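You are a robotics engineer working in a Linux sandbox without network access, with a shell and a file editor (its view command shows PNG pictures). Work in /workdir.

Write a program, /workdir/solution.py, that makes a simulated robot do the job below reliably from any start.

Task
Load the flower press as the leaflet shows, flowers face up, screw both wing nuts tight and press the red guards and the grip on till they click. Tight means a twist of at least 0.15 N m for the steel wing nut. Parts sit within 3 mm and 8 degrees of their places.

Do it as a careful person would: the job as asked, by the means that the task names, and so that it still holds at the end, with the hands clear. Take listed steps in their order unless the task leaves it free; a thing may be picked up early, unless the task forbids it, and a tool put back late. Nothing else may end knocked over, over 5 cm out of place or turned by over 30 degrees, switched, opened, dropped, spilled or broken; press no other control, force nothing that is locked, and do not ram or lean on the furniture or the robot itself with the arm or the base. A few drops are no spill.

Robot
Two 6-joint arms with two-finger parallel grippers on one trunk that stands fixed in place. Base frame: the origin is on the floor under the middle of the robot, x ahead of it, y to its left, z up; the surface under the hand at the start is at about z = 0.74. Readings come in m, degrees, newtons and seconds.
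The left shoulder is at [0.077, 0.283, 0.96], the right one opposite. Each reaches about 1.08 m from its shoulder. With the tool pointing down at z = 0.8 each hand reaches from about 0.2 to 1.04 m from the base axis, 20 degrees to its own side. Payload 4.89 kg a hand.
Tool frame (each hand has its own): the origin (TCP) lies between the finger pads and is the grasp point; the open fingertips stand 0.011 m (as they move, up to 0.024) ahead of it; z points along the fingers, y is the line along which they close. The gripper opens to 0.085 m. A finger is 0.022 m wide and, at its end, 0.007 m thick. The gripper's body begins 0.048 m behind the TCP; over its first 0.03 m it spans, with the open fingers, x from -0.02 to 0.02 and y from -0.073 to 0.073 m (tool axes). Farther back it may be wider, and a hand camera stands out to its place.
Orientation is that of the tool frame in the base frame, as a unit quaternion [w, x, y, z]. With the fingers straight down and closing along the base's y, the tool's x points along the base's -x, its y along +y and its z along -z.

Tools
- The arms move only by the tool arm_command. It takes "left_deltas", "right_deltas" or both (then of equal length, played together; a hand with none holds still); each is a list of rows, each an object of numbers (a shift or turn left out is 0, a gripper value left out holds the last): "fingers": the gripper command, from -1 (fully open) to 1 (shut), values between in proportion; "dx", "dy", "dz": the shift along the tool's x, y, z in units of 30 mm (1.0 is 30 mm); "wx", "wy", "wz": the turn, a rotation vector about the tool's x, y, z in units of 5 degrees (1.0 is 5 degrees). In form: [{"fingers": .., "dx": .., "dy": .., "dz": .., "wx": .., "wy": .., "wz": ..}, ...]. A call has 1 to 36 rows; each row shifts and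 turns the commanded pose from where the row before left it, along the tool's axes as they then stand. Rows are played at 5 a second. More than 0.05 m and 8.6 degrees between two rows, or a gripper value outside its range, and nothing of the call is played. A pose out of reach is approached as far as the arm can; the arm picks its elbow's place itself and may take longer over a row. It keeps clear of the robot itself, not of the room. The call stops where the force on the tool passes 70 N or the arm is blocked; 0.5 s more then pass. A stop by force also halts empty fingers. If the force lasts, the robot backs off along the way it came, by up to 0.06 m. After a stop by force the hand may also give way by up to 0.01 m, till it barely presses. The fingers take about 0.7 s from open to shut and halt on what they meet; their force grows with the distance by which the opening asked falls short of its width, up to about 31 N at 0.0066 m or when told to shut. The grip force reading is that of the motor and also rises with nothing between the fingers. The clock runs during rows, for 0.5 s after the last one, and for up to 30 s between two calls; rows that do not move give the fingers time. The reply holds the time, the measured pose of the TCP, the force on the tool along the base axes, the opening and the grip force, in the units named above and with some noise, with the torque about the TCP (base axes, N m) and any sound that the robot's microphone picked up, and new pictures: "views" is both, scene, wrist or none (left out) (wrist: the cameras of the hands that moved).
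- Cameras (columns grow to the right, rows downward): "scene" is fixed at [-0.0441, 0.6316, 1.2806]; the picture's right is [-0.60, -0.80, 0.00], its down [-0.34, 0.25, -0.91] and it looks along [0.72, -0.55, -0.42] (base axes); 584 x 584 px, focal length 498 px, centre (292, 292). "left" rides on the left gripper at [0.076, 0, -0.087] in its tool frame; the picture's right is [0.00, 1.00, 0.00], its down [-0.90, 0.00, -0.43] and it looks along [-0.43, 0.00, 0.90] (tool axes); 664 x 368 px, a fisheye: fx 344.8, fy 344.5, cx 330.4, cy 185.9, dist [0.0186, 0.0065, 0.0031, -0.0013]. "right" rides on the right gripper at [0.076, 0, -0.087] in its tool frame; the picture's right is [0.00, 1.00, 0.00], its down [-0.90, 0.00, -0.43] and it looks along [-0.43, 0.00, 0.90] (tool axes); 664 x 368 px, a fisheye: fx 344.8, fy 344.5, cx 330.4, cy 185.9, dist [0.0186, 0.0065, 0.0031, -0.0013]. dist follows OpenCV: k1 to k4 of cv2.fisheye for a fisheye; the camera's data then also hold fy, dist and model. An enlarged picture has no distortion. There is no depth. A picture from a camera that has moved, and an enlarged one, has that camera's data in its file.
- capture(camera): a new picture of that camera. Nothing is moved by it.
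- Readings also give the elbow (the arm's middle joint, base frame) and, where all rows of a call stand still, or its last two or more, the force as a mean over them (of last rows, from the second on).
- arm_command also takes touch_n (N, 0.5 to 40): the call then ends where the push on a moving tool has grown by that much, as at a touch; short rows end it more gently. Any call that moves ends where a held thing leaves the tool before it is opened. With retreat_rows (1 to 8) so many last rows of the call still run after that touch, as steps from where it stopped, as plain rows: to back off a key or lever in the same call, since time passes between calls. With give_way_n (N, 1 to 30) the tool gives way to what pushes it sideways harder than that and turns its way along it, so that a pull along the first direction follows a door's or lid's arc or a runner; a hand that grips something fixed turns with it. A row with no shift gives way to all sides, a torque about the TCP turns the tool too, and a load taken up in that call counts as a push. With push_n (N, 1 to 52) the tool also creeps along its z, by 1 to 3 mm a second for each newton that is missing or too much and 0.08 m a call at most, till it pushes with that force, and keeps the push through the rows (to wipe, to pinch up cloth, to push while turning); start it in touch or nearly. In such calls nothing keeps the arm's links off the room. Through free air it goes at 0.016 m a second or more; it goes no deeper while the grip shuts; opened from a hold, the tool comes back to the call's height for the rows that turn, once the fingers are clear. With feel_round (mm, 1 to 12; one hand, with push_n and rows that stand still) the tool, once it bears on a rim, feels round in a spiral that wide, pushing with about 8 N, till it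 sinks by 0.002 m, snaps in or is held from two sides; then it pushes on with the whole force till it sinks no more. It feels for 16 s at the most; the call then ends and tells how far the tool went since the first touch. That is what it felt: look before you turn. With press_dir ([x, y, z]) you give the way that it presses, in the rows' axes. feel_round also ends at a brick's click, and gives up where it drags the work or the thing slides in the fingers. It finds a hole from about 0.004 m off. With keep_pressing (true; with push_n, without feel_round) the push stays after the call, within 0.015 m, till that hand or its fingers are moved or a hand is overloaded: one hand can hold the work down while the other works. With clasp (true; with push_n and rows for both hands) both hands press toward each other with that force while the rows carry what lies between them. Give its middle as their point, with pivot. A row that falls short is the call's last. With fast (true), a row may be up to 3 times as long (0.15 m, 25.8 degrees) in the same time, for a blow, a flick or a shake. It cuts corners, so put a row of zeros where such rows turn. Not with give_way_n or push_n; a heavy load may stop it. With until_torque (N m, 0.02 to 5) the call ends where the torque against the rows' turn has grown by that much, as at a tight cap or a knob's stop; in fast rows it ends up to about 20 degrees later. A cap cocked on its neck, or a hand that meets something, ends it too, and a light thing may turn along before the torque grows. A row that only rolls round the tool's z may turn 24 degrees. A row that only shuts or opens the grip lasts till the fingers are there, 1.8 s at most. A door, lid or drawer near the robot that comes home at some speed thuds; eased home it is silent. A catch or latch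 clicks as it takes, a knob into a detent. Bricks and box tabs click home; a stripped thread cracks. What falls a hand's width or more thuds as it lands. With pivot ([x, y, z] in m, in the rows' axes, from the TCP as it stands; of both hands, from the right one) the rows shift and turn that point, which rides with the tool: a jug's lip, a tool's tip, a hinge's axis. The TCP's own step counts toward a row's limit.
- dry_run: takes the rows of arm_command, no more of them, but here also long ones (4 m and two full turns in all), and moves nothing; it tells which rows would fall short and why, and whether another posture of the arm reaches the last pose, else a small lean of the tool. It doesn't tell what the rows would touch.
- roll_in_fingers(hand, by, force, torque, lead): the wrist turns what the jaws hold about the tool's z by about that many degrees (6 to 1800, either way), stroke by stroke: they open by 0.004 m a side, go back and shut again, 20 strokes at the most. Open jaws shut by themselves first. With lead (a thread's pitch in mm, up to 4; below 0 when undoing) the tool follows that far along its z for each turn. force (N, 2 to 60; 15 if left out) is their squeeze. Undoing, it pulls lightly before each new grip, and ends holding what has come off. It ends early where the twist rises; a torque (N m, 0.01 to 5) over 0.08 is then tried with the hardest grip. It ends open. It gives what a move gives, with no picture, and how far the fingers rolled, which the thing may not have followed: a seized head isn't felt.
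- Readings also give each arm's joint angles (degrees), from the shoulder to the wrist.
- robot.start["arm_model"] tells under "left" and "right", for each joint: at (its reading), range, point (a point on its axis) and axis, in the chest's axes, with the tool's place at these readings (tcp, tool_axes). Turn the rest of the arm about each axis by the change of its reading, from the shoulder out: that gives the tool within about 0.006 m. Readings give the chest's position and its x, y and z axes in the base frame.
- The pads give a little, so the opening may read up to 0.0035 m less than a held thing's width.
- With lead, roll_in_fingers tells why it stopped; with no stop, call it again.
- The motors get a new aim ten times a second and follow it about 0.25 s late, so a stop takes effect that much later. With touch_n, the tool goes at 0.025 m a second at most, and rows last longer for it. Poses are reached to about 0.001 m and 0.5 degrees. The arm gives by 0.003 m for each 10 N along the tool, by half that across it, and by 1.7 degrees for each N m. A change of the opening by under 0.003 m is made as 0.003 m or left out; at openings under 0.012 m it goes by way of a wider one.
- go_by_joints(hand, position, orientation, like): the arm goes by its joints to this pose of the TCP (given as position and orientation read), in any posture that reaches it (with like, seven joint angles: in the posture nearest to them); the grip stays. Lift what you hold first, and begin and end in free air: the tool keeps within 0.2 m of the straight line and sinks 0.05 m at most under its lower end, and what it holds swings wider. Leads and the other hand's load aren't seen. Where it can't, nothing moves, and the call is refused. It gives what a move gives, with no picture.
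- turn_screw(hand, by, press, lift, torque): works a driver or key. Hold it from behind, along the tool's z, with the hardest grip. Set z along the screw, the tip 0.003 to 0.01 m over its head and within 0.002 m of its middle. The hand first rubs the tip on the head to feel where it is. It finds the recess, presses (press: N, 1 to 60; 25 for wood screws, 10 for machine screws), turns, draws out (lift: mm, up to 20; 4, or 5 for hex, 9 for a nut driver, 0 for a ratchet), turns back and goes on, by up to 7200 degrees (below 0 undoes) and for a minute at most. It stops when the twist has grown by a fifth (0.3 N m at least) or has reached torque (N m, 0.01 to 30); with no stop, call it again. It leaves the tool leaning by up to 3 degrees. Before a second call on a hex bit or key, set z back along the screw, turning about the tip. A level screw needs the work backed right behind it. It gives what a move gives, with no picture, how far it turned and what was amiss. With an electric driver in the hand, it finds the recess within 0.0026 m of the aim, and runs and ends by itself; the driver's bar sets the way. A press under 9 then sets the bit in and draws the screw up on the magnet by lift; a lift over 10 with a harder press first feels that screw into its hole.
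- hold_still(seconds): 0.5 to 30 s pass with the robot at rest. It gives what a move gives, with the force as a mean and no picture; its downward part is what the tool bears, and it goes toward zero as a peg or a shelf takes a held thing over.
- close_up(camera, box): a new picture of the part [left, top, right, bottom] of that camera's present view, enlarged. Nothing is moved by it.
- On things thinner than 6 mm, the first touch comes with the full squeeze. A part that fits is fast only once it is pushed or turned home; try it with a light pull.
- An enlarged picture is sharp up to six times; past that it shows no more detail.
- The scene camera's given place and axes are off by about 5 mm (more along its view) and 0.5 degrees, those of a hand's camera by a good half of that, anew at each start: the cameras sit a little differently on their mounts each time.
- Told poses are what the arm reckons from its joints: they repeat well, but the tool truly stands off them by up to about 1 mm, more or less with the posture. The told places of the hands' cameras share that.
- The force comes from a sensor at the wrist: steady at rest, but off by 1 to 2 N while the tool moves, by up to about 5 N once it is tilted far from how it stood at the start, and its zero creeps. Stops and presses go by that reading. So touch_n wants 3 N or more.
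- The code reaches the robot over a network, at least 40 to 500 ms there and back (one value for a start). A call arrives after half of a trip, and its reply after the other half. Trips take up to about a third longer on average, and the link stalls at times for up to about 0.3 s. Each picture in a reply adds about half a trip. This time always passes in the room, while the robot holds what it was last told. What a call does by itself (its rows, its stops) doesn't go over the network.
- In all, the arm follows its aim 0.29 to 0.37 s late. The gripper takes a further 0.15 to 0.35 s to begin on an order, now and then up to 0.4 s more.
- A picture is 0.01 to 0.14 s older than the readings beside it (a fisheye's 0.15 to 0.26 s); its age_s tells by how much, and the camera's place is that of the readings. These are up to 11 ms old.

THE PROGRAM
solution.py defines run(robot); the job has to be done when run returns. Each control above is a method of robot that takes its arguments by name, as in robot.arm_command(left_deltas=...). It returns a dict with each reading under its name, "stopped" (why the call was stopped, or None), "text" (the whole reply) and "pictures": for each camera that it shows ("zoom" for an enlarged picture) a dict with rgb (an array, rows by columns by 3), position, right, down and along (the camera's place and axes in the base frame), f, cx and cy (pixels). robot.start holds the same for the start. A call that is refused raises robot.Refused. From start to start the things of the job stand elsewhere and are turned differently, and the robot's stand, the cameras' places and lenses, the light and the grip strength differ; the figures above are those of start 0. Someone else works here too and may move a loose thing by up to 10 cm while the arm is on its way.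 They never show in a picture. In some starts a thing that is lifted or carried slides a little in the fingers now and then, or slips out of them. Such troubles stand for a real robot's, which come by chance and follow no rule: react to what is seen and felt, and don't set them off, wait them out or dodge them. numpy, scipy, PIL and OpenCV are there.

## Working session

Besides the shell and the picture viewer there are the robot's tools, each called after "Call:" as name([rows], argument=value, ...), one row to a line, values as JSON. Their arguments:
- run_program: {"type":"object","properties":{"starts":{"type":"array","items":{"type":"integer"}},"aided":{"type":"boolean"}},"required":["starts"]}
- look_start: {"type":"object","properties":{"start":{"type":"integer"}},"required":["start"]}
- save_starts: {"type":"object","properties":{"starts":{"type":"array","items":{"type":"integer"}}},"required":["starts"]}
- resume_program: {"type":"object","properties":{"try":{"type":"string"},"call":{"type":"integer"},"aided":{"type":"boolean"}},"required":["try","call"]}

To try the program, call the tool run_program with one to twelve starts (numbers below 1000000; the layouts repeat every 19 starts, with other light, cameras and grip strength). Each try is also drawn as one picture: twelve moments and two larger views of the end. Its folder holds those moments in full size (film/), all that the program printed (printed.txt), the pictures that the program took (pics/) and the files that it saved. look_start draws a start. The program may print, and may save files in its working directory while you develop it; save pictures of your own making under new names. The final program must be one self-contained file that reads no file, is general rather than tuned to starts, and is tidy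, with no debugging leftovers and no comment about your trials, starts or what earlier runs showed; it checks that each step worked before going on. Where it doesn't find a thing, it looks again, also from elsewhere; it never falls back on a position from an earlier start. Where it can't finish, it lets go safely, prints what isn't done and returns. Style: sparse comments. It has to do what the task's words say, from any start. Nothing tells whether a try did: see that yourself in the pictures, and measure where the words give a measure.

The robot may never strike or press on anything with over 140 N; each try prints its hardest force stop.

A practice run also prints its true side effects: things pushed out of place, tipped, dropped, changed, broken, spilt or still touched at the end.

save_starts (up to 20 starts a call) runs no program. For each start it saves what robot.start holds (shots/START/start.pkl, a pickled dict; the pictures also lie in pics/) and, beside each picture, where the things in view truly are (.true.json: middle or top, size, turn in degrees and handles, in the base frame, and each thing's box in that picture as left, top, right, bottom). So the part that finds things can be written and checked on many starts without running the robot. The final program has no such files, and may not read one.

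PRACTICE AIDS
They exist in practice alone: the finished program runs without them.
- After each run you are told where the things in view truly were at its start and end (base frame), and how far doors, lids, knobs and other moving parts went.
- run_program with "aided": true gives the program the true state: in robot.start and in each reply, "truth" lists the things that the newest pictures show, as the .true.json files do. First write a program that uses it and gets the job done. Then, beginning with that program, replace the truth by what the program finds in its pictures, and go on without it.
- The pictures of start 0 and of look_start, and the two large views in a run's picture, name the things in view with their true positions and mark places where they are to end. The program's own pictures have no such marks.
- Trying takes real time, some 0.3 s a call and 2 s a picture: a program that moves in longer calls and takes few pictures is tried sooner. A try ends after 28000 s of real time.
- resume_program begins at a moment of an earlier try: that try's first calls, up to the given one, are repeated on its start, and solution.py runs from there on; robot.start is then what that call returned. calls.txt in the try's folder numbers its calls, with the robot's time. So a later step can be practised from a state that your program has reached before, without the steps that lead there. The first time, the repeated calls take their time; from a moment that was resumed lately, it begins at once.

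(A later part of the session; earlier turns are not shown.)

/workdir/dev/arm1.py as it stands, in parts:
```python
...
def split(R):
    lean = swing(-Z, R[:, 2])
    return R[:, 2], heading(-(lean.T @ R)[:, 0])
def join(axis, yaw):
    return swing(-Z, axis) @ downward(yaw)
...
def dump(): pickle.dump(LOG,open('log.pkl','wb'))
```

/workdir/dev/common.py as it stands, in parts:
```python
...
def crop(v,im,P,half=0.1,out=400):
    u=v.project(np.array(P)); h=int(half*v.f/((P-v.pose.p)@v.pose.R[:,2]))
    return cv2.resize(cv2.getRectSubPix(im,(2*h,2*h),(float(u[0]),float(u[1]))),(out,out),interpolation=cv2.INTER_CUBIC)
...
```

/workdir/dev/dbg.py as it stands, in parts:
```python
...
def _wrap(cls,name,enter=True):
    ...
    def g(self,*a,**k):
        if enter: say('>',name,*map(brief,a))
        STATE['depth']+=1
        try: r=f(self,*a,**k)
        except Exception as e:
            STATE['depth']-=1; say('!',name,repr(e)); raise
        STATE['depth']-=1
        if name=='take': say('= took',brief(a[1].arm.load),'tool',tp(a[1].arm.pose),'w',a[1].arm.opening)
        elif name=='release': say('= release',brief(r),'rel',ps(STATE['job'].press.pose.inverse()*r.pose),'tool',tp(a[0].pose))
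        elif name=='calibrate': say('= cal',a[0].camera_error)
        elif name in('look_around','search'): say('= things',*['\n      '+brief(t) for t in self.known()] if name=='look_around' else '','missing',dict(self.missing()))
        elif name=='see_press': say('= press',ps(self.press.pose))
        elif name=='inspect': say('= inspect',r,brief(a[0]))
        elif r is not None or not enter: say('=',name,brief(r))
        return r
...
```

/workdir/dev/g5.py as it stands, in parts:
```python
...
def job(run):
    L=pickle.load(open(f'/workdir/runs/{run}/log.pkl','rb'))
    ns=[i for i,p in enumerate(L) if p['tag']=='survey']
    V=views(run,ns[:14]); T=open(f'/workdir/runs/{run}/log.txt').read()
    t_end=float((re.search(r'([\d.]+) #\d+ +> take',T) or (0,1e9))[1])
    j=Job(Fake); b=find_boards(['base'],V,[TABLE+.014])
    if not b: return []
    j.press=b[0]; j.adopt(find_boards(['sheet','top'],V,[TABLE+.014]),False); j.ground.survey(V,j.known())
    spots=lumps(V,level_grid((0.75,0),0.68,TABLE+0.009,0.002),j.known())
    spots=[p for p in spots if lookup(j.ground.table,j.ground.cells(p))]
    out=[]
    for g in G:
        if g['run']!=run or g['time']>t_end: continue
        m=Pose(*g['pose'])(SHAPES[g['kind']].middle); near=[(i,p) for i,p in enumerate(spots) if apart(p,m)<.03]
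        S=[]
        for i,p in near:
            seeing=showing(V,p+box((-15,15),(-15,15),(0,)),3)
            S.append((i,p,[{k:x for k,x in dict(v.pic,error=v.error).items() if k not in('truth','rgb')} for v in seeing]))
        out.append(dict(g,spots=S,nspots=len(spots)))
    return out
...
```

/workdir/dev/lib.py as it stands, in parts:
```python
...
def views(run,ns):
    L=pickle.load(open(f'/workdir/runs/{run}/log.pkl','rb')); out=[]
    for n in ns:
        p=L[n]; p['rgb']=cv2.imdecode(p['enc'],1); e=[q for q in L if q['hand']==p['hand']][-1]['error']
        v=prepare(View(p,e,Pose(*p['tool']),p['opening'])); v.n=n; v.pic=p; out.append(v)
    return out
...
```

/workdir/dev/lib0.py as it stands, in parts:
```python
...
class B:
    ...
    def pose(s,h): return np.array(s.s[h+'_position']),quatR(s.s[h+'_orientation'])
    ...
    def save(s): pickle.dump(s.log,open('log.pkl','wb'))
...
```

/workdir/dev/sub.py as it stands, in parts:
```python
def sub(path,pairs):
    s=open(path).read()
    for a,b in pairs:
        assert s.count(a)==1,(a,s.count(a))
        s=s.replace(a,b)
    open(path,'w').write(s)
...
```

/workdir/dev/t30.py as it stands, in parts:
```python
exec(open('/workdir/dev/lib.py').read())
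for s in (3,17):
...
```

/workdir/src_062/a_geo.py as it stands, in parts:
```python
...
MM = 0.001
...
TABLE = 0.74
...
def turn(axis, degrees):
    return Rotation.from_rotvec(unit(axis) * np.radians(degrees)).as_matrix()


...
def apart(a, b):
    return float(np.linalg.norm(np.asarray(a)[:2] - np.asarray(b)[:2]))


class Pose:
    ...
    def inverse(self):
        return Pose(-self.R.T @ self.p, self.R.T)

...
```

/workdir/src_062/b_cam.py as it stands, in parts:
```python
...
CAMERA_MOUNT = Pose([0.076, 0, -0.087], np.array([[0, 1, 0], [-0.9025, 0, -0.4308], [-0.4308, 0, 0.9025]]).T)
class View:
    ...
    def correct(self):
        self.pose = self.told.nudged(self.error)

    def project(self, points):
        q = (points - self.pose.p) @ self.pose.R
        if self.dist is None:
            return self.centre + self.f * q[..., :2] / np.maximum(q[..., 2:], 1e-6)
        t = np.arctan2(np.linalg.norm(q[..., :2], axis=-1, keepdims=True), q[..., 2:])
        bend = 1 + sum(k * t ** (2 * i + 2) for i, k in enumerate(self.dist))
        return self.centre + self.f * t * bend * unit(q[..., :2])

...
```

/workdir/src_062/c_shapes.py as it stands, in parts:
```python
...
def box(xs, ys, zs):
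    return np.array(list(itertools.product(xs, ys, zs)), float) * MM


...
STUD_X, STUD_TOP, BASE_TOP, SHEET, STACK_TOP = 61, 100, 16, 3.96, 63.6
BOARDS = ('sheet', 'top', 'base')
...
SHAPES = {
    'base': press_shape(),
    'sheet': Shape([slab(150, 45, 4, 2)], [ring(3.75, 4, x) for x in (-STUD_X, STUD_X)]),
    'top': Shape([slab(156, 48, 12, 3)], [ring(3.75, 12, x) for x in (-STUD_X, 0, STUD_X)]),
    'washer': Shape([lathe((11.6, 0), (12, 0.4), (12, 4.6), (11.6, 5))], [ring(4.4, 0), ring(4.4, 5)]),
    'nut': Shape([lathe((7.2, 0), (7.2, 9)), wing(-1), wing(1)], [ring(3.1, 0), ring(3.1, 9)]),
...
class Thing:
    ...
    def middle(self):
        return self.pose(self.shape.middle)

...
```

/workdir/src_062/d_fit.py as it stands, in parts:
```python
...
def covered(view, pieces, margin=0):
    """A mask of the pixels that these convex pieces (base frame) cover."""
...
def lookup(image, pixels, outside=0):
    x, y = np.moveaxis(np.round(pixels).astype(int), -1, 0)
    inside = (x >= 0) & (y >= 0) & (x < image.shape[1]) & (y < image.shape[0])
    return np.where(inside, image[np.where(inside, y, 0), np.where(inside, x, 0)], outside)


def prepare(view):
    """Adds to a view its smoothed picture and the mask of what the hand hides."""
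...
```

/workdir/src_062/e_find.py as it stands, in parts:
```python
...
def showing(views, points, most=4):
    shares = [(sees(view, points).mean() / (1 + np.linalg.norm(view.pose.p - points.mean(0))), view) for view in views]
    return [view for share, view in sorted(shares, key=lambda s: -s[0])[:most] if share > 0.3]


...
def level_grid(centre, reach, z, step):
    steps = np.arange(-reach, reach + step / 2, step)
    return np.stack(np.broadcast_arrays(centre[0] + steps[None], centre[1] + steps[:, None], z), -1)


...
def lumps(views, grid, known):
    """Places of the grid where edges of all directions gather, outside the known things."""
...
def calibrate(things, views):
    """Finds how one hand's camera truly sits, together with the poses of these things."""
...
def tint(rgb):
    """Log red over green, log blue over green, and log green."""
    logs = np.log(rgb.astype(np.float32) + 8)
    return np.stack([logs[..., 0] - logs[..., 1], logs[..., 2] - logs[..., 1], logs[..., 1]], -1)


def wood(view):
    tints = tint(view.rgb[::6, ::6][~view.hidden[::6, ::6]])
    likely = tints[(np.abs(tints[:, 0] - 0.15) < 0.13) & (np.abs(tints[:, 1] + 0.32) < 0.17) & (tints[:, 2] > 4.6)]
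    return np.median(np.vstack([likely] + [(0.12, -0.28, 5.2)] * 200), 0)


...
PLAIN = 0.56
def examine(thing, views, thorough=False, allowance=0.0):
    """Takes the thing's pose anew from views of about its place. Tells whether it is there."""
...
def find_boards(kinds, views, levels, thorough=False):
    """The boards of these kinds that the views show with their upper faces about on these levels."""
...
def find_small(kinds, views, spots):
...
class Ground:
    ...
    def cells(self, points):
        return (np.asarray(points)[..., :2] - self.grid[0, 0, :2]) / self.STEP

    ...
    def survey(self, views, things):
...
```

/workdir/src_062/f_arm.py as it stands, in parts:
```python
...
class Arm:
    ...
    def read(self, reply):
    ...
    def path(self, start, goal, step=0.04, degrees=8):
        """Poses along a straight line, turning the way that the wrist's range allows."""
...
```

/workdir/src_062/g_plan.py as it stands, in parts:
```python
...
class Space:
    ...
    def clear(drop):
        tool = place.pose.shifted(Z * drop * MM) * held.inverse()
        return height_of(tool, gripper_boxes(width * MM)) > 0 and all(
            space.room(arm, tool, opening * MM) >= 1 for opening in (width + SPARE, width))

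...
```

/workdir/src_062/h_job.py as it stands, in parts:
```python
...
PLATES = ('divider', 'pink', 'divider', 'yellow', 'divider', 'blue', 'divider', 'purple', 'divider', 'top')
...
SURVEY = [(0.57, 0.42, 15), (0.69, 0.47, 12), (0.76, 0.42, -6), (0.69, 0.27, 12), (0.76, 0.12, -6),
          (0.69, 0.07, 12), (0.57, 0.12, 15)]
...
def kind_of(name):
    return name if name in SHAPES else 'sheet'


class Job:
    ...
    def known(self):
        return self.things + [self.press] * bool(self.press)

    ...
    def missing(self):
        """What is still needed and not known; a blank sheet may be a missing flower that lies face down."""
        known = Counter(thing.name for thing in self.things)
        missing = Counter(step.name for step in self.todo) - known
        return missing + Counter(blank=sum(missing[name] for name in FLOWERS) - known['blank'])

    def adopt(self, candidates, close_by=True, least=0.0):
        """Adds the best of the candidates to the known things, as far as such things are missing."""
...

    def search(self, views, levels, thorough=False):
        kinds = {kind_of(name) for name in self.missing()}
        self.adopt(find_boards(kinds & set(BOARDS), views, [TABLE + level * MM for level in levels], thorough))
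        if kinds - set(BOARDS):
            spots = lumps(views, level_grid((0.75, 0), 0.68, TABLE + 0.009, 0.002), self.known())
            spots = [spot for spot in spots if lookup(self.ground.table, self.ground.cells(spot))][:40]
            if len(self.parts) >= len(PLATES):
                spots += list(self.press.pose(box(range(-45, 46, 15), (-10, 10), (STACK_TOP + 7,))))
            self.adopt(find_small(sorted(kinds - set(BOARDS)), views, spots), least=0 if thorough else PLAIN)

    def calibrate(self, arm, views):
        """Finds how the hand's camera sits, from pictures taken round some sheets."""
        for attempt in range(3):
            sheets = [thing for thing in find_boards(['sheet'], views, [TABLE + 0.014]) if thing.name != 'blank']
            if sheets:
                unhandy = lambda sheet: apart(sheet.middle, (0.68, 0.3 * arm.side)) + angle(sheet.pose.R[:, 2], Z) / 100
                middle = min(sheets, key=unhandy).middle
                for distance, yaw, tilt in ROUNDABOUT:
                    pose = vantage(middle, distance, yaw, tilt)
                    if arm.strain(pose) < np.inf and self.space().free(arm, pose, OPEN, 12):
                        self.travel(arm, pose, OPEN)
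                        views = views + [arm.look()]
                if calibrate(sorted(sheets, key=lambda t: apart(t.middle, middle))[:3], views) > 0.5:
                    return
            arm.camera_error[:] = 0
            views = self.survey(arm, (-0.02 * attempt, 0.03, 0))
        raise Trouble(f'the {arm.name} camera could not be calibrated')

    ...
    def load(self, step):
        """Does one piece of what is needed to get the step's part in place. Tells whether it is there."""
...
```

```bash
cd /workdir; ls runs/063_start1019 ; ls runs/063_start1019/pics | wc -l; ls runs/063_start1019/pics | sed -n '1,8p;$p'; cat runs/063_start1019/pics/$(ls runs/063_start1019/pics | grep json | sed -n 5p); cat dev/common.py | head -40; cat src/b_cam.py
```

```text
calls.txt
film
film.png
pics
printed.txt
solution.py
488
000_left.json
000_left.png
000_right.json
000_right.png
000_scene.json
000_scene.png
004_zoom.json
004_zoom.png
690_zoom.png
{"position": [0.6898, 0.4702, 1.0996], "right": [0.0021, 1.0, -0.0025], "down": [0.9731, -0.0014, 0.2303], "along": [0.2303, -0.0029, -0.9731], "f": 507.4, "cx": 328.3, "cy": 336.1, "age_s": 0.208}import sys,pickle,glob,time
sys.path.insert(0,'/workdir')
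from mont import grid
for f in sorted(glob.glob('/workdir/src/[a-h]_*.py')): exec(compile(open(f).read(),f,'exec'))
def load(run,errors=None):
    L=pickle.load(open(f'/workdir/runs/{run}/log.pkl','rb'))
    err=errors or {'left':np.zeros(6),'right':np.zeros(6)}
    out=[]
    for p in L:
        if 'rgb' not in p: p['rgb']=cv2.imdecode(p['enc'],1)
        v=View(p,p['error'] if 'error' in p and errors is None else err[p['hand']],Pose(*p['tool']),p['opening']); v.tag=p['tag']; v.hand=p['hand']; v.pic=p; out.append(v)
    return out,err
def save(name,ims,n=1,w=None):
    if w: ims=[cv2.resize(i,None,fx=w/i.shape[1],fy=w/i.shape[1],interpolation=cv2.INTER_AREA) for i in ims]
    cv2.imwrite(f'/workdir/pics/{name}.png',grid([np.ascontiguousarray(i[:,:,::-1]) for i in ims],n))
def draw(v,shape,pose,im=None,col=(255,0,255)):
    im=v.rgb.copy() if im is None else im
    pts,n=outline(shape,pose,v)
    for u in v.project(pose(pts)): cv2.circle(im,(int(u[0]*16),int(u[1]*16)),12,col,-1,cv2.LINE_AA,4)
    return im
def crop(v,im,P,half=0.1,out=400):
    u=v.project(np.array(P)); h=int(half*v.f/((P-v.pose.p)@v.pose.R[:,2]))
    return cv2.resize(cv2.getRectSubPix(im,(2*h,2*h),(float(u[0]),float(u[1]))),(out,out),interpolation=cv2.INTER_CUBIC)
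def ps(p): return '%s yaw %.2f z %s'%((p.p*1000).round(2),heading(p.R[:,0]),p.R[:,2].round(3))
def loadf(path,errors=None):
    L=pickle.load(open(path,'rb')); out=[]
    for p in L:
        p['rgb']=cv2.imdecode(p['enc'],1)
        v=View(p,p['error'] if errors is None else errors[p['hand']],Pose(*p['tool']),p['opening']); v.tag=p['tag']; v.hand=p['hand']; v.pic=p; out.append(prepare(v))
    return out

sys.path.insert(0,'/workdir/dev')
from truth import truth


# ---------------------------------------------------------------- cameras

CAMERA_MOUNT = Pose([0.076, 0, -0.087], np.array([[0, 1, 0], [-0.9025, 0, -0.4308], [-0.4308, 0, 0.9025]]).T)


class View:
    def __init__(self, picture, error, tool=None, opening=None):
        axes = np.array([picture[k] for k in ('right', 'down', 'along')], float).T
        self.told = Pose(picture['position'], Rotation.from_matrix(axes).as_matrix())
        self.tool, self.opening, self.error = tool, opening, error
        self.correct()
        self.rgb = picture['rgb']
        self.f = picture['f']
        self.centre = np.array([picture['cx'], picture['cy']])
        self.dist = picture.get('dist')

    def correct(self):
        self.pose = self.told.nudged(self.error)

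    def project(self, points):
        q = (points - self.pose.p) @ self.pose.R
        if self.dist is None:
            return self.centre + self.f * q[..., :2] / np.maximum(q[..., 2:], 1e-6)
        t = np.arctan2(np.linalg.norm(q[..., :2], axis=-1, keepdims=True), q[..., 2:])
        bend = 1 + sum(k * t ** (2 * i + 2) for i, k in enumerate(self.dist))
        return self.centre + self.f * t * bend * unit(q[..., :2])

    def rays(self, pixels):
        q = (np.asarray(pixels, float) - self.centre) / self.f
        return np.concatenate([q, np.ones_like(q[..., :1])], -1) @ self.pose.R.T

    def on_level(self, pixels, z):
        rays, eye = self.rays(pixels), self.pose.p
        return eye + rays * (z - eye[2]) / rays[..., 2:]
```

View /workdir/runs/063_start1019/film.png

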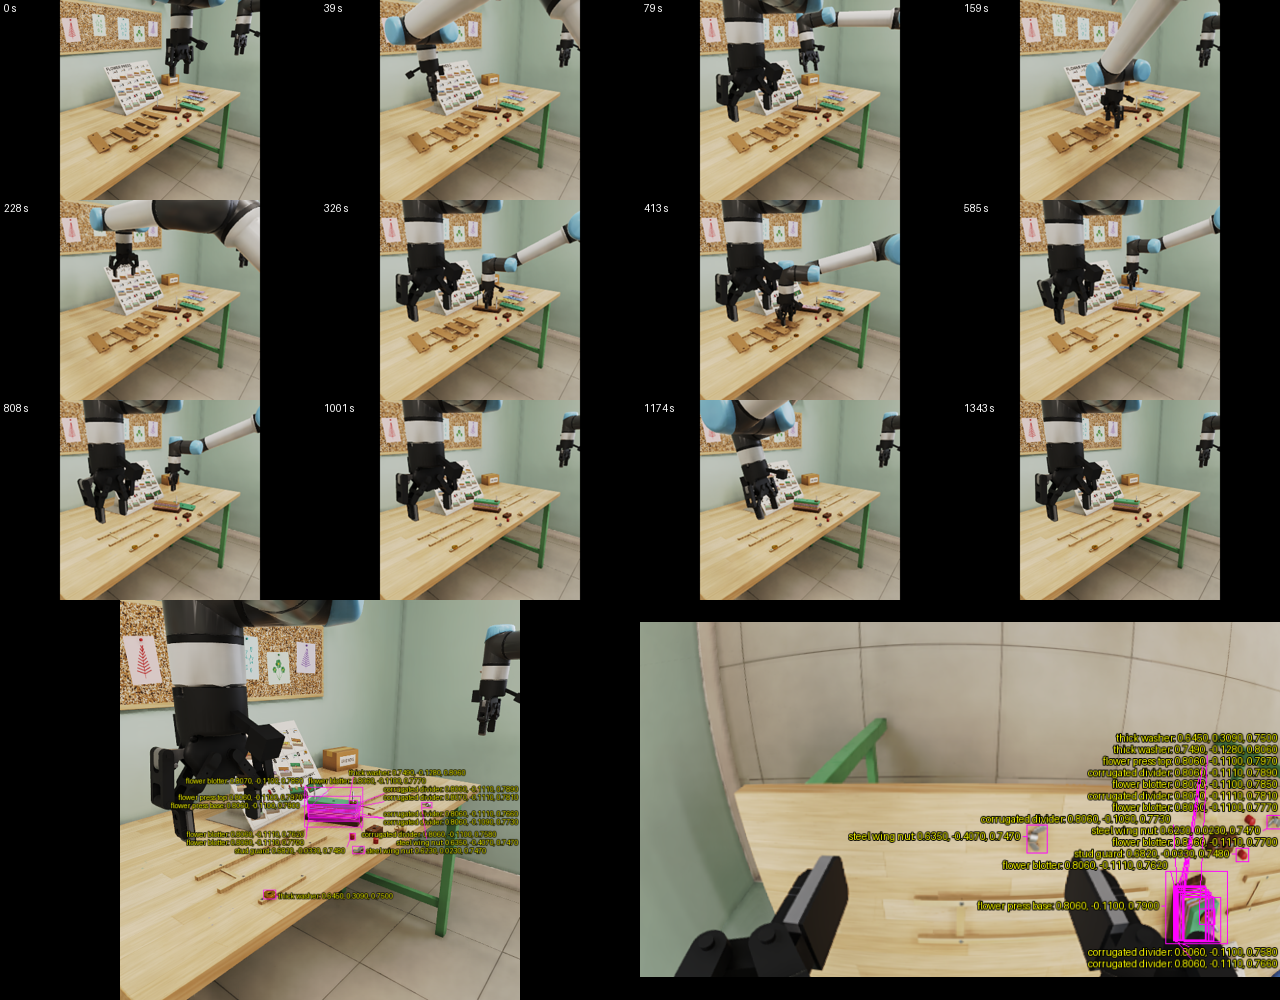

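```bash
cd /workdir
cat > dev/pl.py <<'E'
exec(open('/workdir/dev/lib.py').read())
import json
def pics(run,err=None):
    V=[]
    for f in sorted(glob.glob(f'/workdir/runs/{run}/pics/*_zoom.json'),key=lambda f:int(f.split('/')[-1].split('_')[0])):
        p=json.load(open(f)); p['rgb']=None; v=View(p,np.zeros(6) if err is None else err); v.file=f.replace('json','png'); v.n=int(f.split('/')[-1].split('_')[0]); V.append(v)
    return V
def ready(v):
    v.rgb=np.ascontiguousarray(cv2.imread(v.file)[:,:,::-1]); v.tool=v.told*CAMERA_MOUNT.inverse(); v.opening=.085; return prepare(v)
E
cat > /tmp/t.py <<'E'
exec(open('/workdir/dev/pl.py').read())
P=np.array([.645,.309,.75]); ims=[]
V=[v for v in pics('063_start1019') if (np.abs(v.project(P)-v.centre)<250).all() and (P-v.pose.p)@v.pose.R[:,2]>0]
print([(v.n,round(float(np.linalg.norm(P-v.pose.p)),2),int(v.f)) for v in V])
near=[v for v in V if np.linalg.norm(P-v.pose.p)<.24]
for v in (V[:4]+near[:4]+V[-2:]):
    ready(v); im=crop(v,v.rgb,P,.04,200); cv2.putText(im,str(v.n),(2,12),1,1,(0,0,0)); ims.append(im)
save('v',ims,5)
E
OMP_NUM_THREADS=1 python3 /tmp/t.py
```

```text
[(4, 0.37, 507), (6, 0.39, 507), (11, 0.36, 507), (27, 0.32, 507), (37, 0.34, 507), (114, 0.36, 507), (120, 0.33, 507), (127, 0.35, 507), (343, 0.15, 507), (508, 0.33, 507), (510, 0.32, 507), (514, 0.31, 507), (545, 0.36, 507), (549, 0.38, 507), (551, 0.37, 507), (570, 0.36, 507), (576, 0.33, 507), (582, 0.35, 507), (601, 0.33, 507), (603, 0.32, 507), (607, 0.31, 507), (638, 0.36, 507), (642, 0.38, 507), (644, 0.37, 507), (662, 0.36, 507), (668, 0.33, 507), (675, 0.35, 507)]
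```

View /workdir/pics/v.png

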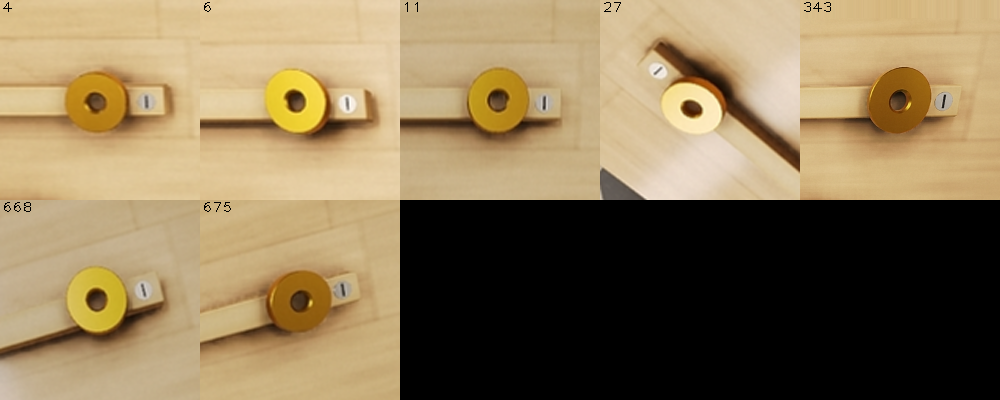

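```bash
cd /workdir; cat > /tmp/t.py <<'E'
exec(open('/workdir/dev/pl.py').read())
P=np.array([.645,.309,.75]); A=pics('063_start1019')
eyes=[np.array([x,y*s,1.1]) for s in (1,-1) for x,y,_ in SURVEY]
idx=[next(i for i,v in enumerate(A) if np.linalg.norm(v.pose.p-e)<.03) for e in eyes]; print(idx)
own=[]; errs=[]
for h,(a,b) in enumerate(((idx[0],idx[7]),(idx[7],idx[7]+15))):
    err=np.zeros(6); V=[ready(v) for v in A[a:b] if v.f<520]
    for v in V: v.error=err
    sheets=[t for t in find_boards(['sheet'],V[:7],[TABLE+.014]) if t.name!='blank']
    m=min(sheets,key=lambda s:apart(s.middle,(.68,.3*(1-2*h)))).middle
    print(calibrate(sorted(sheets,key=lambda t:apart(t.middle,m))[:3],V),err); own+=V[:7]; errs.append(err)
j=Job(Fake); j.press=find_boards(['base'],own,[TABLE+.014])[0]; j.adopt(find_boards(['sheet','top'],own,[TABLE+.014]),False)
j.ground.survey(own,j.known()); print([(t.name,t.middle.round(3).tolist()) for t in j.things])
spots=lumps(own,level_grid((0.75,0),0.68,TABLE+0.009,0.002),j.known()); ok=[s for s in spots if lookup(j.ground.table,j.ground.cells(s))]
print(len(spots),len(ok),[(i,s) for i,s in enumerate(spots) if apart(s,P)<.03],[(i,s) for i,s in enumerate(ok) if apart(s,P)<.03])
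for s in spots:
    if apart(s,P)<.03:
        t=Thing('washer',Pose(s-SHAPES['washer'].middle)); see=showing(own,s+box((-15,15),(-15,15),(0,)),3)
        print(examine(t,see,allowance=.07),t.quality,t.middle,[v.n for v in see])
        for v in see:
            inside=covered(v,[t.pose(p) for p in t.shape.pieces]); print('  ',np.median(tint(v.rgb[inside]),0)-wood(v))
pickle.dump((errs,[v.n for v in own]),open('/tmp/e1019.pkl','wb'))
E
OMP_NUM_THREADS=1 python3 /tmp/t.py
```

```text
[0, 1, 2, 3, 4, 5, 6, 15, 16, 17, 18, 19, 20, 21]
0.7552633609596666 [ 1.652 -2.051  0.301 -0.017 -0.079 -0.01 ]
0.9027706682682037 [ 1.336 -2.089  0.838 -0.197 -0.145  0.017]
[('blue', [0.779, -0.385, 0.752]), ('pink', [0.779, -0.459, 0.752]), ('top', [0.696, -0.227, 0.753]), ('purple', [0.862, -0.569, 0.749]), ('yellow', [0.78, -0.319, 0.752]), ('divider', [0.794, 0.377, 0.749]), ('divider', [0.763, 0.266, 0.752]), ('divider', [0.767, 0.116, 0.753]), ('divider', [0.757, 0.188, 0.752]), ('divider', [0.8, 0.016, 0.754])]
66 42 [(2, array([0.646, 0.324, 0.749]))] [(0, array([0.646, 0.324, 0.749]))]
False 0.42760479840250354 [0.643 0.328 0.749] [11, 4, 6]
   [ 0.016 -0.022 -0.04 ]
   [ 0.114 -0.135 -0.224]
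   [ 0.019 -0.044 -0.035]
```

```bash
cd /workdir; nproc; cat > /tmp/t2.py <<'E'
exec(open('/workdir/dev/lib.py').read())
def one(run):
    T=open(f'/workdir/runs/{run}/log.txt').read(); L=pickle.load(open(f'/workdir/runs/{run}/log.pkl','rb'))
    ns=[i for i,p in enumerate(L) if p['tag']=='survey'][:14]; V=views(run,ns)
    blk=T.split('= things \n')[1].split('missing')[0]; things=[]
    j=Job(Fake); j.press=find_boards(['base'],V,[TABLE+.014])[0]; j.adopt(find_boards(['sheet','top'],V,[TABLE+.014]),False); j.ground.survey(V,j.known())
    spots=[s for s in lumps(V,level_grid((0.75,0),0.68,TABLE+0.009,0.002),j.known()) if lookup(j.ground.table,j.ground.cells(s))]
    out=[]
    for k,x,y,z in re.findall(r'(washer|nut|guard|grip)\((\S+) (\S+) (\S+) ',blk):
        if k in('washer','guard'):
            d=[apart(s,np.array([float(x),float(y),0])*MM)/MM for s in spots]; out.append((k,round(min(d),1),int(np.argmin(d)),run))
    return out,(run,len(re.findall(r'> search',T.split('= things \n')[0])),re.findall(r'missing (\{.*\})',T.split('> load')[0]))
runs=[f.split('/')[-2] for f in sorted(glob.glob('/workdir/runs/06[012]_start*/log.pkl')+glob.glob('/workdir/runs/05[678]_start*/log.pkl'))]
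def safe(r):
    try: return one(r)
    except Exception as e: return [],(r,repr(e),[])
with mp.Pool(4) as p: R=p.map(safe,runs)
rows=[r for o,_ in R for r in o]
for k in('washer','guard'):
    d=[r[1] for r in rows if r[0]==k]; print(k,len(d),np.percentile(d,[50,80,90,95,100]),sorted([r[1:] for r in rows if r[0]==k])[-6:],'worst rank',max(r[2] for r in rows if r[0]==k))
print([s for _,s in R if s[1]!=1])
E
time OMP_NUM_THREADS=1 python3 /tmp/t2.py
```

```text
2
washer 71 [1.4  2.1  2.5  2.95 7.2 ] [(2.6, 10, '062_start167'), (2.9, 2, '058_start102'), (3.0, 5, '057_start91'), (3.5, 5, '060_start120'), (6.9, 0, '056_start81'), (7.2, 2, '058_start87')] worst rank 10
guard 72 [ 1.7    2.58   3.19  22.145 91.7  ] [(3.7, 7, '062_start162'), (4.1, 14, '060_start124'), (44.2, 2, '062_start167'), (58.4, 11, '057_start94'), (80.0, 15, '058_start90'), (91.7, 5, '061_start118')] worst rank 19
[('056_start79', 2, ["{'washer': 1}", '{}', '{}']), ('057_start88', 2, ["{'washer': 1}", "{'washer': 1}", "{'washer': 1}"]), ('057_start94', 2, ["{'guard': 1}", '{}', '{}']), ('058_start90', 2, ["{'guard': 1}", '{}', '{}']), ('061_start118', 2, ["{'guard': 1}", '{}', '{}']), ('062_start167', 2, ["{'guard': 1}", '{}', '{}'])]
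real	4m29.203s
user	8m43.895s
sys	0m5.547s
```

```bash
cd /workdir; python3 - <<'E'
import sys; sys.path.insert(0,'dev')
from sub import *
between_old=open('src/h_job.py').read()
a=between_old.index("    def search(self, views, levels, thorough=False):"); b=between_old.index("    def calibrate(self, arm, views):")
new='''    def search(self, views, levels, thorough=False):
        kinds = lambda: {kind_of(name) for name in self.missing()}
        self.adopt(find_boards(kinds() & set(BOARDS), views, [TABLE + level * MM for level in levels], thorough))
        for roundabout in (False, True):
            if small := sorted(kinds() - set(BOARDS)):
                spots = lumps(views, level_grid((0.75, 0), 0.68, TABLE + 0.009, 0.002), self.known())
                spots = [spot for spot in spots if lookup(self.ground.table, self.ground.cells(spot))][:40]
                if roundabout:
                    # The edges of what lies next to a part can draw its spot aside.
                    spots = [spot + turn(Z, yaw) @ X * 0.013 for spot in spots[:12] for yaw in range(0, 360, 60)]
                elif len(self.parts) >= len(PLATES):
                    spots += list(self.press.pose(box(range(-45, 46, 15), (-10, 10), (STACK_TOP + 7,))))
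                self.adopt(find_small(small, views, spots), least=0 if thorough else PLAIN)

'''
open('src/h_job.py','w').write(between_old[:a]+new+between_old[b:])
E
cat > /tmp/t3.py <<'E'
exec(open('/workdir/dev/pl.py').read())
def one(run):
    if '1019' in run:
        errs,ns=pickle.load(open('/tmp/e1019.pkl','rb')); A={v.n:v for v in pics(run)}; V=[]
        for i,n in enumerate(ns): v=ready(A[n]); v.error=errs[i>6]; v.correct(); V.append(v)
    else:
        L=pickle.load(open(f'/workdir/runs/{run}/log.pkl','rb')); V=views(run,[i for i,p in enumerate(L) if p['tag']=='survey'][:14])
    j=Job(Fake); j.press=find_boards(['base'],V,[TABLE+.014])[0]; j.adopt(find_boards(['sheet','top'],V,[TABLE+.014]),False); j.ground.survey(V,j.known())
    out=[run]; asked=[]
    j.inspect=lambda t: asked.append((t.name,(t.middle*1e3).round().astype(int).tolist(),round(float(t.quality),2))) or t.quality>.58
    ad=j.adopt; t0=[time.time()]
    def adopt(c,*a,**k):
        ad(c,*a,**k); out.append('   n=%d t=%.0f missing %s asked %s'%(len(c),time.time()-t0[0],dict(j.missing()),[x for x in asked if len(out)>2 or x[2]<=.58])); asked.clear(); t0[0]=time.time()
    j.adopt=adopt; j.search(V,())
    return '\n'.join(out[:1]+out[2:])
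with mp.Pool(2) as p: print(*p.map(one,['063_start1019','056_start79','057_start88','057_start94','058_start90','061_start118','062_start167'],1),sep='\n')
E
time OMP_NUM_THREADS=1 python3 /tmp/t3.py; grep -h "^      washer" runs/056_start79/log.txt | head; grep -h "= inspect True washer" runs/057_start88/log.txt | head -3 | cut -c1-110
```

```text
063_start1019
   n=14 t=34 missing {'washer': 1} asked []
   n=1 t=13 missing {} asked [('washer', [644, 309, 750], 0.86)]
056_start79
   n=15 t=36 missing {'washer': 1, 'nut': 1} asked [('nut', [610, 19, 748], 0.57), ('nut', [915, 385, 748], 0.49), ('nut', [545, 362, 749], 0.45)]
   n=4 t=35 missing {} asked [('washer', [543, 400, 746], 0.8), ('nut', [608, 19, 748], 0.64)]
057_start88
   n=13 t=33 missing {'washer': 1, 'grip': 1} asked [('grip', [602, -151, 754], 0.58), ('grip', [1091, 38, 756], 0.5), ('grip', [1098, -56, 759], 0.49), ('grip', [742, 348, 754], 0.45), ('grip', [806, -498, 751], 0.45)]
   n=5 t=35 missing {'grip': 1} asked [('washer', [644, 309, 750], 0.82), ('grip', [602, -151, 754], 0.57), ('grip', [1095, 39, 755], 0.56), ('grip', [795, 78, 752], 0.43), ('grip', [802, -295, 754], 0.42)]
057_start94
   n=13 t=36 missing {'grip': 1} asked [('grip', [618, 69, 754], 0.55), ('grip', [709, 224, 753], 0.47), ('grip', [547, -646, 760], 0.47), ('grip', [535, 370, 753], 0.44), ('grip', [706, -348, 754], 0.43), ('grip', [658, -115, 756], 0.42), ('grip', [721, 455, 753], 0.42)]
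   n=9 t=22 missing {'grip': 1} asked [('grip', [618, 69, 754], 0.55), ('grip', [422, 119, 755], 0.5), ('grip', [709, 225, 753], 0.46), ('grip', [706, -349, 753], 0.45), ('grip', [1062, 137, 757], 0.45), ('grip', [707, 457, 753], 0.44), ('grip', [663, -346, 753], 0.43), ('grip', [447, -143, 753], 0.43), ('grip', [728, 461, 755], 0.42)]
058_start90
   n=13 t=30 missing {} asked []
061_start118
   n=14 t=31 missing {} asked []
062_start167
   n=12 t=35 missing {} asked []
      washer(509.5 483.5 740.5 y7.2 t2.3) q0.82 
      washer(543.3 400.8 747.3 y59.1 t2.1) q0.77 
 176.3 #67    = inspect True washer(647.3 174.4 740.5 y61.1 t2.4) q0.81
 854.7 #355     = inspect True washer(644.0 309.6 748.2 y6.7 t2.4) q0.82
1087.0 #438   = inspect True washer(647.4 174.5 740.4 y177.7 t2.1) q0.79
real	3m46.856s
user	6m57.774s
sys	0m1.403s
```

```bash
cd /workdir; python3 - <<'E'
import sys; sys.path.insert(0,'dev')
from sub import *
sub('src/h_job.py',[("least=0 if thorough else PLAIN)","least=0 if thorough and not roundabout else PLAIN)")])
E
./mk.sh final; cp -r src src_064; rm final_062.py.txt; awk 'length>120' solution.py | wc -l; md5sum solution.py; python3 -c "print([(s,s%19) for s in (2026,2014,2019,2020,2027,2028)])"
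```

```text
0
80d9222a343b3b8652a2437a48672423  solution.py
[(2026, 12), (2014, 0), (2019, 5), (2020, 6), (2027, 13), (2028, 14)]
```

Call:
run_program(starts=[2026,2014,2019,2020,2027,2028])

```text
start 2026: the program ran to its end; ended at 1966 s after 824 calls; force stops 0; side effects: none; picture: runs/064_start2026/film.png
truly, at the start (base frame, m): flower press base middle [0.805, -0.109, 0.79], turned 18.0 degrees; corrugated divider middle [0.802, 0.016, 0.752], turned 7.0 degrees; flower blotter middle [0.78, -0.46, 0.752], turned -3.0 degrees; corrugated divider middle [0.768, 0.116, 0.752], turned -1.0 degrees; flower blotter middle [0.781, -0.321, 0.752], turned 2.0 degrees; corrugated divider middle [0.758, 0.188, 0.752], turned -2.0 degrees; flower blotter middle [0.78, -0.386, 0.752], turned 1.0 degrees; corrugated divider middle [0.764, 0.266, 0.752], turned -1.0 degrees; flower blotter middle [0.863, -0.57, 0.749], turned -6.0 degrees; corrugated divider middle [0.795, 0.377, 0.749], turned -14.0 degrees; flower press top middle [0.697, -0.228, 0.753], turned 8.0 degrees; thick washer middle [0.647, 0.174, 0.742], turned -80.0 degrees; thick washer middle [0.644, 0.309, 0.75], turned -92.0 degrees; steel wing nut middle [0.623, 0.023, 0.747], turned 86.0 degrees; steel wing nut middle [0.635, -0.407, 0.747], turned 169.0 degrees; stud guard middle [0.682, -0.032, 0.748], turned -179.0 degrees
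truly, at the end (base frame, m): flower press base middle [0.806, -0.103, 0.79], turned 1.0 degrees; corrugated divider middle [0.806, -0.103, 0.758], turned 2.0 degrees; flower blotter middle [0.805, -0.103, 0.762], turned 1.0 degrees; corrugated divider middle [0.807, -0.103, 0.766], turned 1.0 degrees; flower blotter middle [0.806, -0.103, 0.77], turned 1.0 degrees; corrugated divider middle [0.806, -0.102, 0.774], turned 1.0 degrees; flower blotter middle [0.805, -0.103, 0.778], turned 1.0 degrees; corrugated divider middle [0.806, -0.103, 0.782], turned 1.0 degrees; flower blotter middle [0.806, -0.103, 0.786], turned 1.0 degrees; corrugated divider middle [0.805, -0.104, 0.79], turned -178.0 degrees; flower press top middle [0.806, -0.103, 0.798], turned 2.0 degrees; thick washer middle [0.745, -0.105, 0.806], turned -120.0 degrees; thick washer middle [0.867, -0.102, 0.806], turned -137.0 degrees; steel wing nut middle [0.745, -0.104, 0.818], turned -92.0 degrees; steel wing nut middle [0.867, -0.102, 0.817], turned -97.0 degrees; stud guard middle [0.745, -0.104, 0.84], turned -178.0 degrees
Trying again: the nut does not take the full twist.

start 2014: the program ran to its end; ended at 2469 s after 945 calls; force stops 0; side effects: none; picture: runs/064_start2014/film.png
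truly, at the start (base frame, m): flower press base middle [0.792, 0.044, 0.79], turned -125.0 degrees; corrugated divider middle [0.743, 0.189, 0.752], turned 4.0 degrees; flower blotter middle [0.744, -0.309, 0.752], turned -2.0 degrees; corrugated divider middle [0.727, 0.267, 0.752], turned -2.0 degrees; flower blotter middle [0.73, -0.165, 0.752], turned -3.0 degrees; corrugated divider middle [0.808, 0.341, 0.749], turned 4.0 degrees; flower blotter middle [0.747, -0.246, 0.752], turned 0.0 degrees; corrugated divider middle [0.729, 0.41, 0.752], turned -2.0 degrees; flower blotter middle [0.75, -0.398, 0.752], turned 7.0 degrees; corrugated divider middle [0.725, 0.485, 0.752], turned -9.0 degrees; flower press top middle [0.749, -0.083, 0.756], turned 1.0 degrees; thick washer middle [0.59, 0.356, 0.749], turned -89.0 degrees; thick washer middle [0.595, 0.468, 0.75], turned -93.0 degrees; steel wing nut middle [0.61, 0.204, 0.747], turned -54.0 degrees; steel wing nut middle [0.634, 0.083, 0.747], turned 71.0 degrees; stud guard middle [0.595, 0.273, 0.748], turned 56.0 degrees
truly, at the end (base frame, m): flower press base middle [0.801, 0.054, 0.79], turned -134.0 degrees; corrugated divider middle [0.802, 0.053, 0.758], turned 46.0 degrees; flower blotter middle [0.801, 0.053, 0.762], turned 46.0 degrees; corrugated divider middle [0.8, 0.054, 0.766], turned 46.0 degrees; flower blotter middle [0.8, 0.053, 0.77], turned 46.0 degrees; corrugated divider middle [0.801, 0.052, 0.774], turned 46.0 degrees; flower blotter middle [0.802, 0.053, 0.778], turned 46.0 degrees; corrugated divider middle [0.801, 0.053, 0.782], turned 46.0 degrees; flower blotter middle [0.802, 0.054, 0.786], turned 47.0 degrees; corrugated divider middle [0.802, 0.053, 0.79], turned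 46.0 degrees; flower press top middle [0.8, 0.053, 0.798], turned 47.0 degrees; thick washer middle [0.842, 0.098, 0.806], turned -40.0 degrees; thick washer middle [0.76, 0.009, 0.806], turned -136.0 degrees; steel wing nut middle [0.843, 0.098, 0.817], turned 54.0 degrees; steel wing nut middle [0.759, 0.01, 0.817], turned 106.0 degrees; stud guard middle [0.759, 0.01, 0.84], turned 41.0 degrees
Trying again: the fingers did not close on the nut.
Trying again: something is in the way of the fingers at the nut.
Trying again: something is in the way of the fingers at the nut.
Trying again: the nut does not take the full twist.

start 2019: the program ran to its end; ended at 1892 s after 787 calls; force stops 0; side effects: none; picture: runs/064_start2019/film.png
truly, at the start (base frame, m): flower press base middle [0.858, -0.018, 0.79], turned -24.0 degrees; corrugated divider middle [0.847, 0.138, 0.752], turned 6.0 degrees; flower blotter middle [0.816, -0.359, 0.752], turned 0.0 degrees; corrugated divider middle [0.817, 0.214, 0.752], turned -3.0 degrees; flower blotter middle [0.83, -0.212, 0.752], turned -1.0 degrees; corrugated divider middle [0.81, 0.291, 0.752], turned -1.0 degrees; flower blotter middle [0.806, -0.284, 0.752], turned -3.0 degrees; corrugated divider middle [0.849, 0.362, 0.752], turned -4.0 degrees; flower blotter middle [0.824, -0.469, 0.75], turned 8.0 degrees; corrugated divider middle [0.904, 0.463, 0.749], turned 4.0 degrees; flower press top middle [0.852, -0.145, 0.756], turned 1.0 degrees; thick washer middle [0.678, 0.322, 0.747], turned -88.0 degrees; thick washer middle [0.693, 0.414, 0.75], turned -87.0 degrees; steel wing nut middle [0.697, -0.43, 0.747], turned -113.0 degrees; steel wing nut middle [0.693, -0.147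, 0.747], turned 111.0 degrees; stud guard middle [0.804, 0.078, 0.748], turned -140.0 degrees
truly, at the end (base frame, m): flower press base middle [0.82, -0.012, 0.79], turned -43.0 degrees; corrugated divider middle [0.821, -0.012, 0.758], turned -43.0 degrees; flower blotter middle [0.82, -0.013, 0.762], turned -43.0 degrees; corrugated divider middle [0.821, -0.012, 0.766], turned -43.0 degrees; flower blotter middle [0.82, -0.013, 0.77], turned -44.0 degrees; corrugated divider middle [0.82, -0.013, 0.774], turned -43.0 degrees; flower blotter middle [0.82, -0.013, 0.778], turned -43.0 degrees; corrugated divider middle [0.821, -0.011, 0.782], turned -43.0 degrees; flower blotter middle [0.82, -0.013, 0.786], turned -43.0 degrees; corrugated divider middle [0.82, -0.011, 0.79], turned -43.0 degrees; flower press top middle [0.819, -0.012, 0.798], turned -43.0 degrees; thick washer middle [0.864, -0.053, 0.806], turned 28.0 degrees; thick washer middle [0.775, 0.029, 0.806], turned 168.0 degrees; steel wing nut middle [0.776, 0.03, 0.817], turned 99.0 degrees; steel wing nut middle [0.864, -0.054, 0.818], turned -80.0 degrees; stud guard middle [0.776, 0.03, 0.84], turned 167.0 degrees
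Trying again: something is in the way of the fingers at the divider.

start 2020: the program ran to its end; ended at 1933 s after 820 calls; force stops 0; side effects: none; picture: runs/064_start2020/film.png
truly, at the start (base frame, m): flower press base middle [0.764, 0.006, 0.79], turned 76.0 degrees; corrugated divider middle [0.922, 0.114, 0.742], turned -8.0 degrees; flower blotter middle [0.842, -0.316, 0.752], turned -1.0 degrees; corrugated divider middle [0.83, 0.257, 0.752], turned -10.0 degrees; flower blotter middle [0.84, -0.164, 0.752], turned -6.0 degrees; corrugated divider middle [0.847, 0.343, 0.752], turned -3.0 degrees; flower blotter middle [0.836, -0.244, 0.752], turned 1.0 degrees; corrugated divider middle [0.854, 0.412, 0.752], turned -3.0 degrees; flower blotter middle [0.81, -0.421, 0.749], turned 2.0 degrees; corrugated divider middle [0.839, 0.529, 0.749], turned -20.0 degrees; flower press top middle [0.999, -0.023, 0.746], turned 130.0 degrees; thick washer middle [0.721, 0.307, 0.742], turned -81.0 degrees; thick washer middle [0.695, 0.45, 0.75], turned -90.0 degrees; steel wing nut middle [0.701, -0.275, 0.747], turned 64.0 degrees; steel wing nut middle [0.687, -0.179, 0.747], turned 96.0 degrees; stud guard middle [0.68, 0.106, 0.748], turned 23.0 degrees
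truly, at the end (base frame, m): flower press base middle [0.759, 0.011, 0.79], turned 72.0 degrees; corrugated divider middle [0.759, 0.012, 0.782], turned -108.0 degrees; flower blotter middle [0.759, 0.012, 0.762], turned 72.0 degrees; corrugated divider middle [0.759, 0.011, 0.758], turned -108.0 degrees; flower blotter middle [0.759, 0.012, 0.77], turned 72.0 degrees; corrugated divider middle [0.76, 0.011, 0.766], turned -107.0 degrees; flower blotter middle [0.76, 0.012, 0.778], turned 73.0 degrees; corrugated divider middle [0.759, 0.011, 0.774], turned -108.0 degrees; flower blotter middle [0.759, 0.011, 0.786], turned 73.0 degrees; corrugated divider middle [0.76, 0.01, 0.79], turned -107.0 degrees; flower press top middle [0.759, 0.012, 0.798], turned 73.0 degrees; thick washer middle [0.741, -0.047, 0.806], turned -118.0 degrees; thick washer middle [0.777, 0.069, 0.806], turned 160.0 degrees; steel wing nut middle [0.778, 0.069, 0.817], turned -83.0 degrees; steel wing nut middle [0.741, -0.047, 0.818], turned -67.0 degrees; stud guard middle [0.778, 0.069, 0.84], turned 24.0 degrees
Trying again: something is in the way of the fingers at the pink.
Trying again: something is in the way of the fingers at the divider.
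Trying again: something is in the way of the fingers at the yellow.
Trying again: something is in the way of the fingers at the divider.
Trying again: the nut slipped out.

start 2027: the program ran to its end; ended at 2097 s after 838 calls; force stops 0; side effects: none; picture: runs/064_start2027/film.png
truly, at the start (base frame, m): flower press base middle [0.821, 0.037, 0.79], turned -174.0 degrees; corrugated divider middle [0.745, 0.128, 0.752], turned -3.0 degrees; flower blotter middle [0.73, -0.36, 0.752], turned -3.0 degrees; corrugated divider middle [0.71, 0.206, 0.752], turned -3.0 degrees; flower blotter middle [0.73, -0.212, 0.752], turned -1.0 degrees; corrugated divider middle [0.743, 0.282, 0.752], turned -8.0 degrees; flower blotter middle [0.739, -0.286, 0.752], turned -2.0 degrees; corrugated divider middle [0.727, 0.363, 0.752], turned 0.0 degrees; flower blotter middle [0.738, -0.455, 0.752], turned 8.0 degrees; corrugated divider middle [0.761, 0.444, 0.752], turned -16.0 degrees; flower press top middle [0.772, -0.102, 0.755], turned -39.0 degrees; thick washer middle [0.571, 0.223, 0.742], turned -70.0 degrees; thick washer middle [0.597, 0.442, 0.747], turned -88.0 degrees; steel wing nut middle [0.675, 0.041, 0.747], turned 26.0 degrees; steel wing nut middle [0.594, -0.243, 0.747], turned 56.0 degrees; stud guard middle [0.634, 0.125, 0.748], turned 70.0 degrees
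truly, at the end (base frame, m): flower press base middle [0.809, 0.059, 0.79], turned 155.0 degrees; corrugated divider middle [0.809, 0.059, 0.758], turned -25.0 degrees; flower blotter middle [0.809, 0.059, 0.762], turned -25.0 degrees; corrugated divider middle [0.809, 0.059, 0.766], turned -24.0 degrees; flower blotter middle [0.809, 0.06, 0.77], turned -24.0 degrees; corrugated divider middle [0.81, 0.059, 0.774], turned -25.0 degrees; flower blotter middle [0.809, 0.06, 0.778], turned -25.0 degrees; corrugated divider middle [0.81, 0.059, 0.782], turned -24.0 degrees; flower blotter middle [0.81, 0.058, 0.786], turned -25.0 degrees; corrugated divider middle [0.808, 0.058, 0.79], turned -24.0 degrees; flower press top middle [0.809, 0.06, 0.798], turned -24.0 degrees; thick washer middle [0.754, 0.084, 0.806], turned -122.0 degrees; thick washer middle [0.864, 0.034, 0.806], turned 159.0 degrees; steel wing nut middle [0.753, 0.085, 0.818], turned 46.0 degrees; steel wing nut middle [0.864, 0.034, 0.817], turned -154.0 degrees; stud guard middle [0.753, 0.085, 0.84], turned 64.0 degrees
Trying again: something is in the way of the fingers at the divider.
Trying again: something is in the way of the fingers at the divider.
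Trying again: the nut does not take the full twist.

start 2028: the program ran to its end; ended at 1813 s after 782 calls; force stops 0; side effects: none; picture: runs/064_start2028/film.png
truly, at the start (base frame, m): flower press base middle [0.777, -0.021, 0.79], turned 176.0 degrees; corrugated divider middle [0.739, 0.077, 0.752], turned -2.0 degrees; flower blotter middle [0.73, -0.403, 0.752], turned -2.0 degrees; corrugated divider middle [0.73, 0.161, 0.752], turned 0.0 degrees; flower blotter middle [0.729, -0.269, 0.752], turned 0.0 degrees; corrugated divider middle [0.704, 0.225, 0.752], turned 0.0 degrees; flower blotter middle [0.722, -0.338, 0.752], turned 1.0 degrees; corrugated divider middle [0.653, 0.293, 0.751], turned -3.0 degrees; flower blotter middle [0.71, -0.502, 0.752], turned 2.0 degrees; corrugated divider middle [0.75, 0.394, 0.752], turned -15.0 degrees; flower press top middle [0.819, -0.181, 0.753], turned -15.0 degrees; thick washer middle [0.593, 0.196, 0.742], turned -80.0 degrees; thick washer middle [0.596, 0.37, 0.75], turned -95.0 degrees; steel wing nut middle [0.581, -0.528, 0.747], turned 53.0 degrees; steel wing nut middle [0.57, -0.468, 0.747], turned 2.0 degrees; stud guard middle [0.868, 0.174, 0.748], turned 22.0 degrees
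truly, at the end (base frame, m): flower press base middle [0.779, -0.016, 0.79], turned 167.0 degrees; corrugated divider middle [0.778, -0.016, 0.758], turned -13.0 degrees; flower blotter middle [0.779, -0.016, 0.762], turned -13.0 degrees; corrugated divider middle [0.778, -0.016, 0.766], turned -13.0 degrees; flower blotter middle [0.779, -0.015, 0.77], turned -13.0 degrees; corrugated divider middle [0.779, -0.016, 0.782], turned -13.0 degrees; flower blotter middle [0.778, -0.015, 0.778], turned -13.0 degrees; corrugated divider middle [0.778, -0.016, 0.774], turned -13.0 degrees; flower blotter middle [0.779, -0.015, 0.786], turned -13.0 degrees; corrugated divider middle [0.778, -0.015, 0.79], turned -13.0 degrees; flower press top middle [0.777, -0.015, 0.798], turned -12.0 degrees; thick washer middle [0.837, -0.029, 0.806], turned -82.0 degrees; thick washer middle [0.718, -0.002, 0.806], turned 153.0 degrees; steel wing nut middle [0.719, -0.002, 0.817], turned -96.0 degrees; steel wing nut middle [0.838, -0.03, 0.818], turned -80.0 degrees; stud guard middle [0.719, -0.002, 0.84], turned 16.0 degrees
Trying again: the nut does not take the full twist.
```

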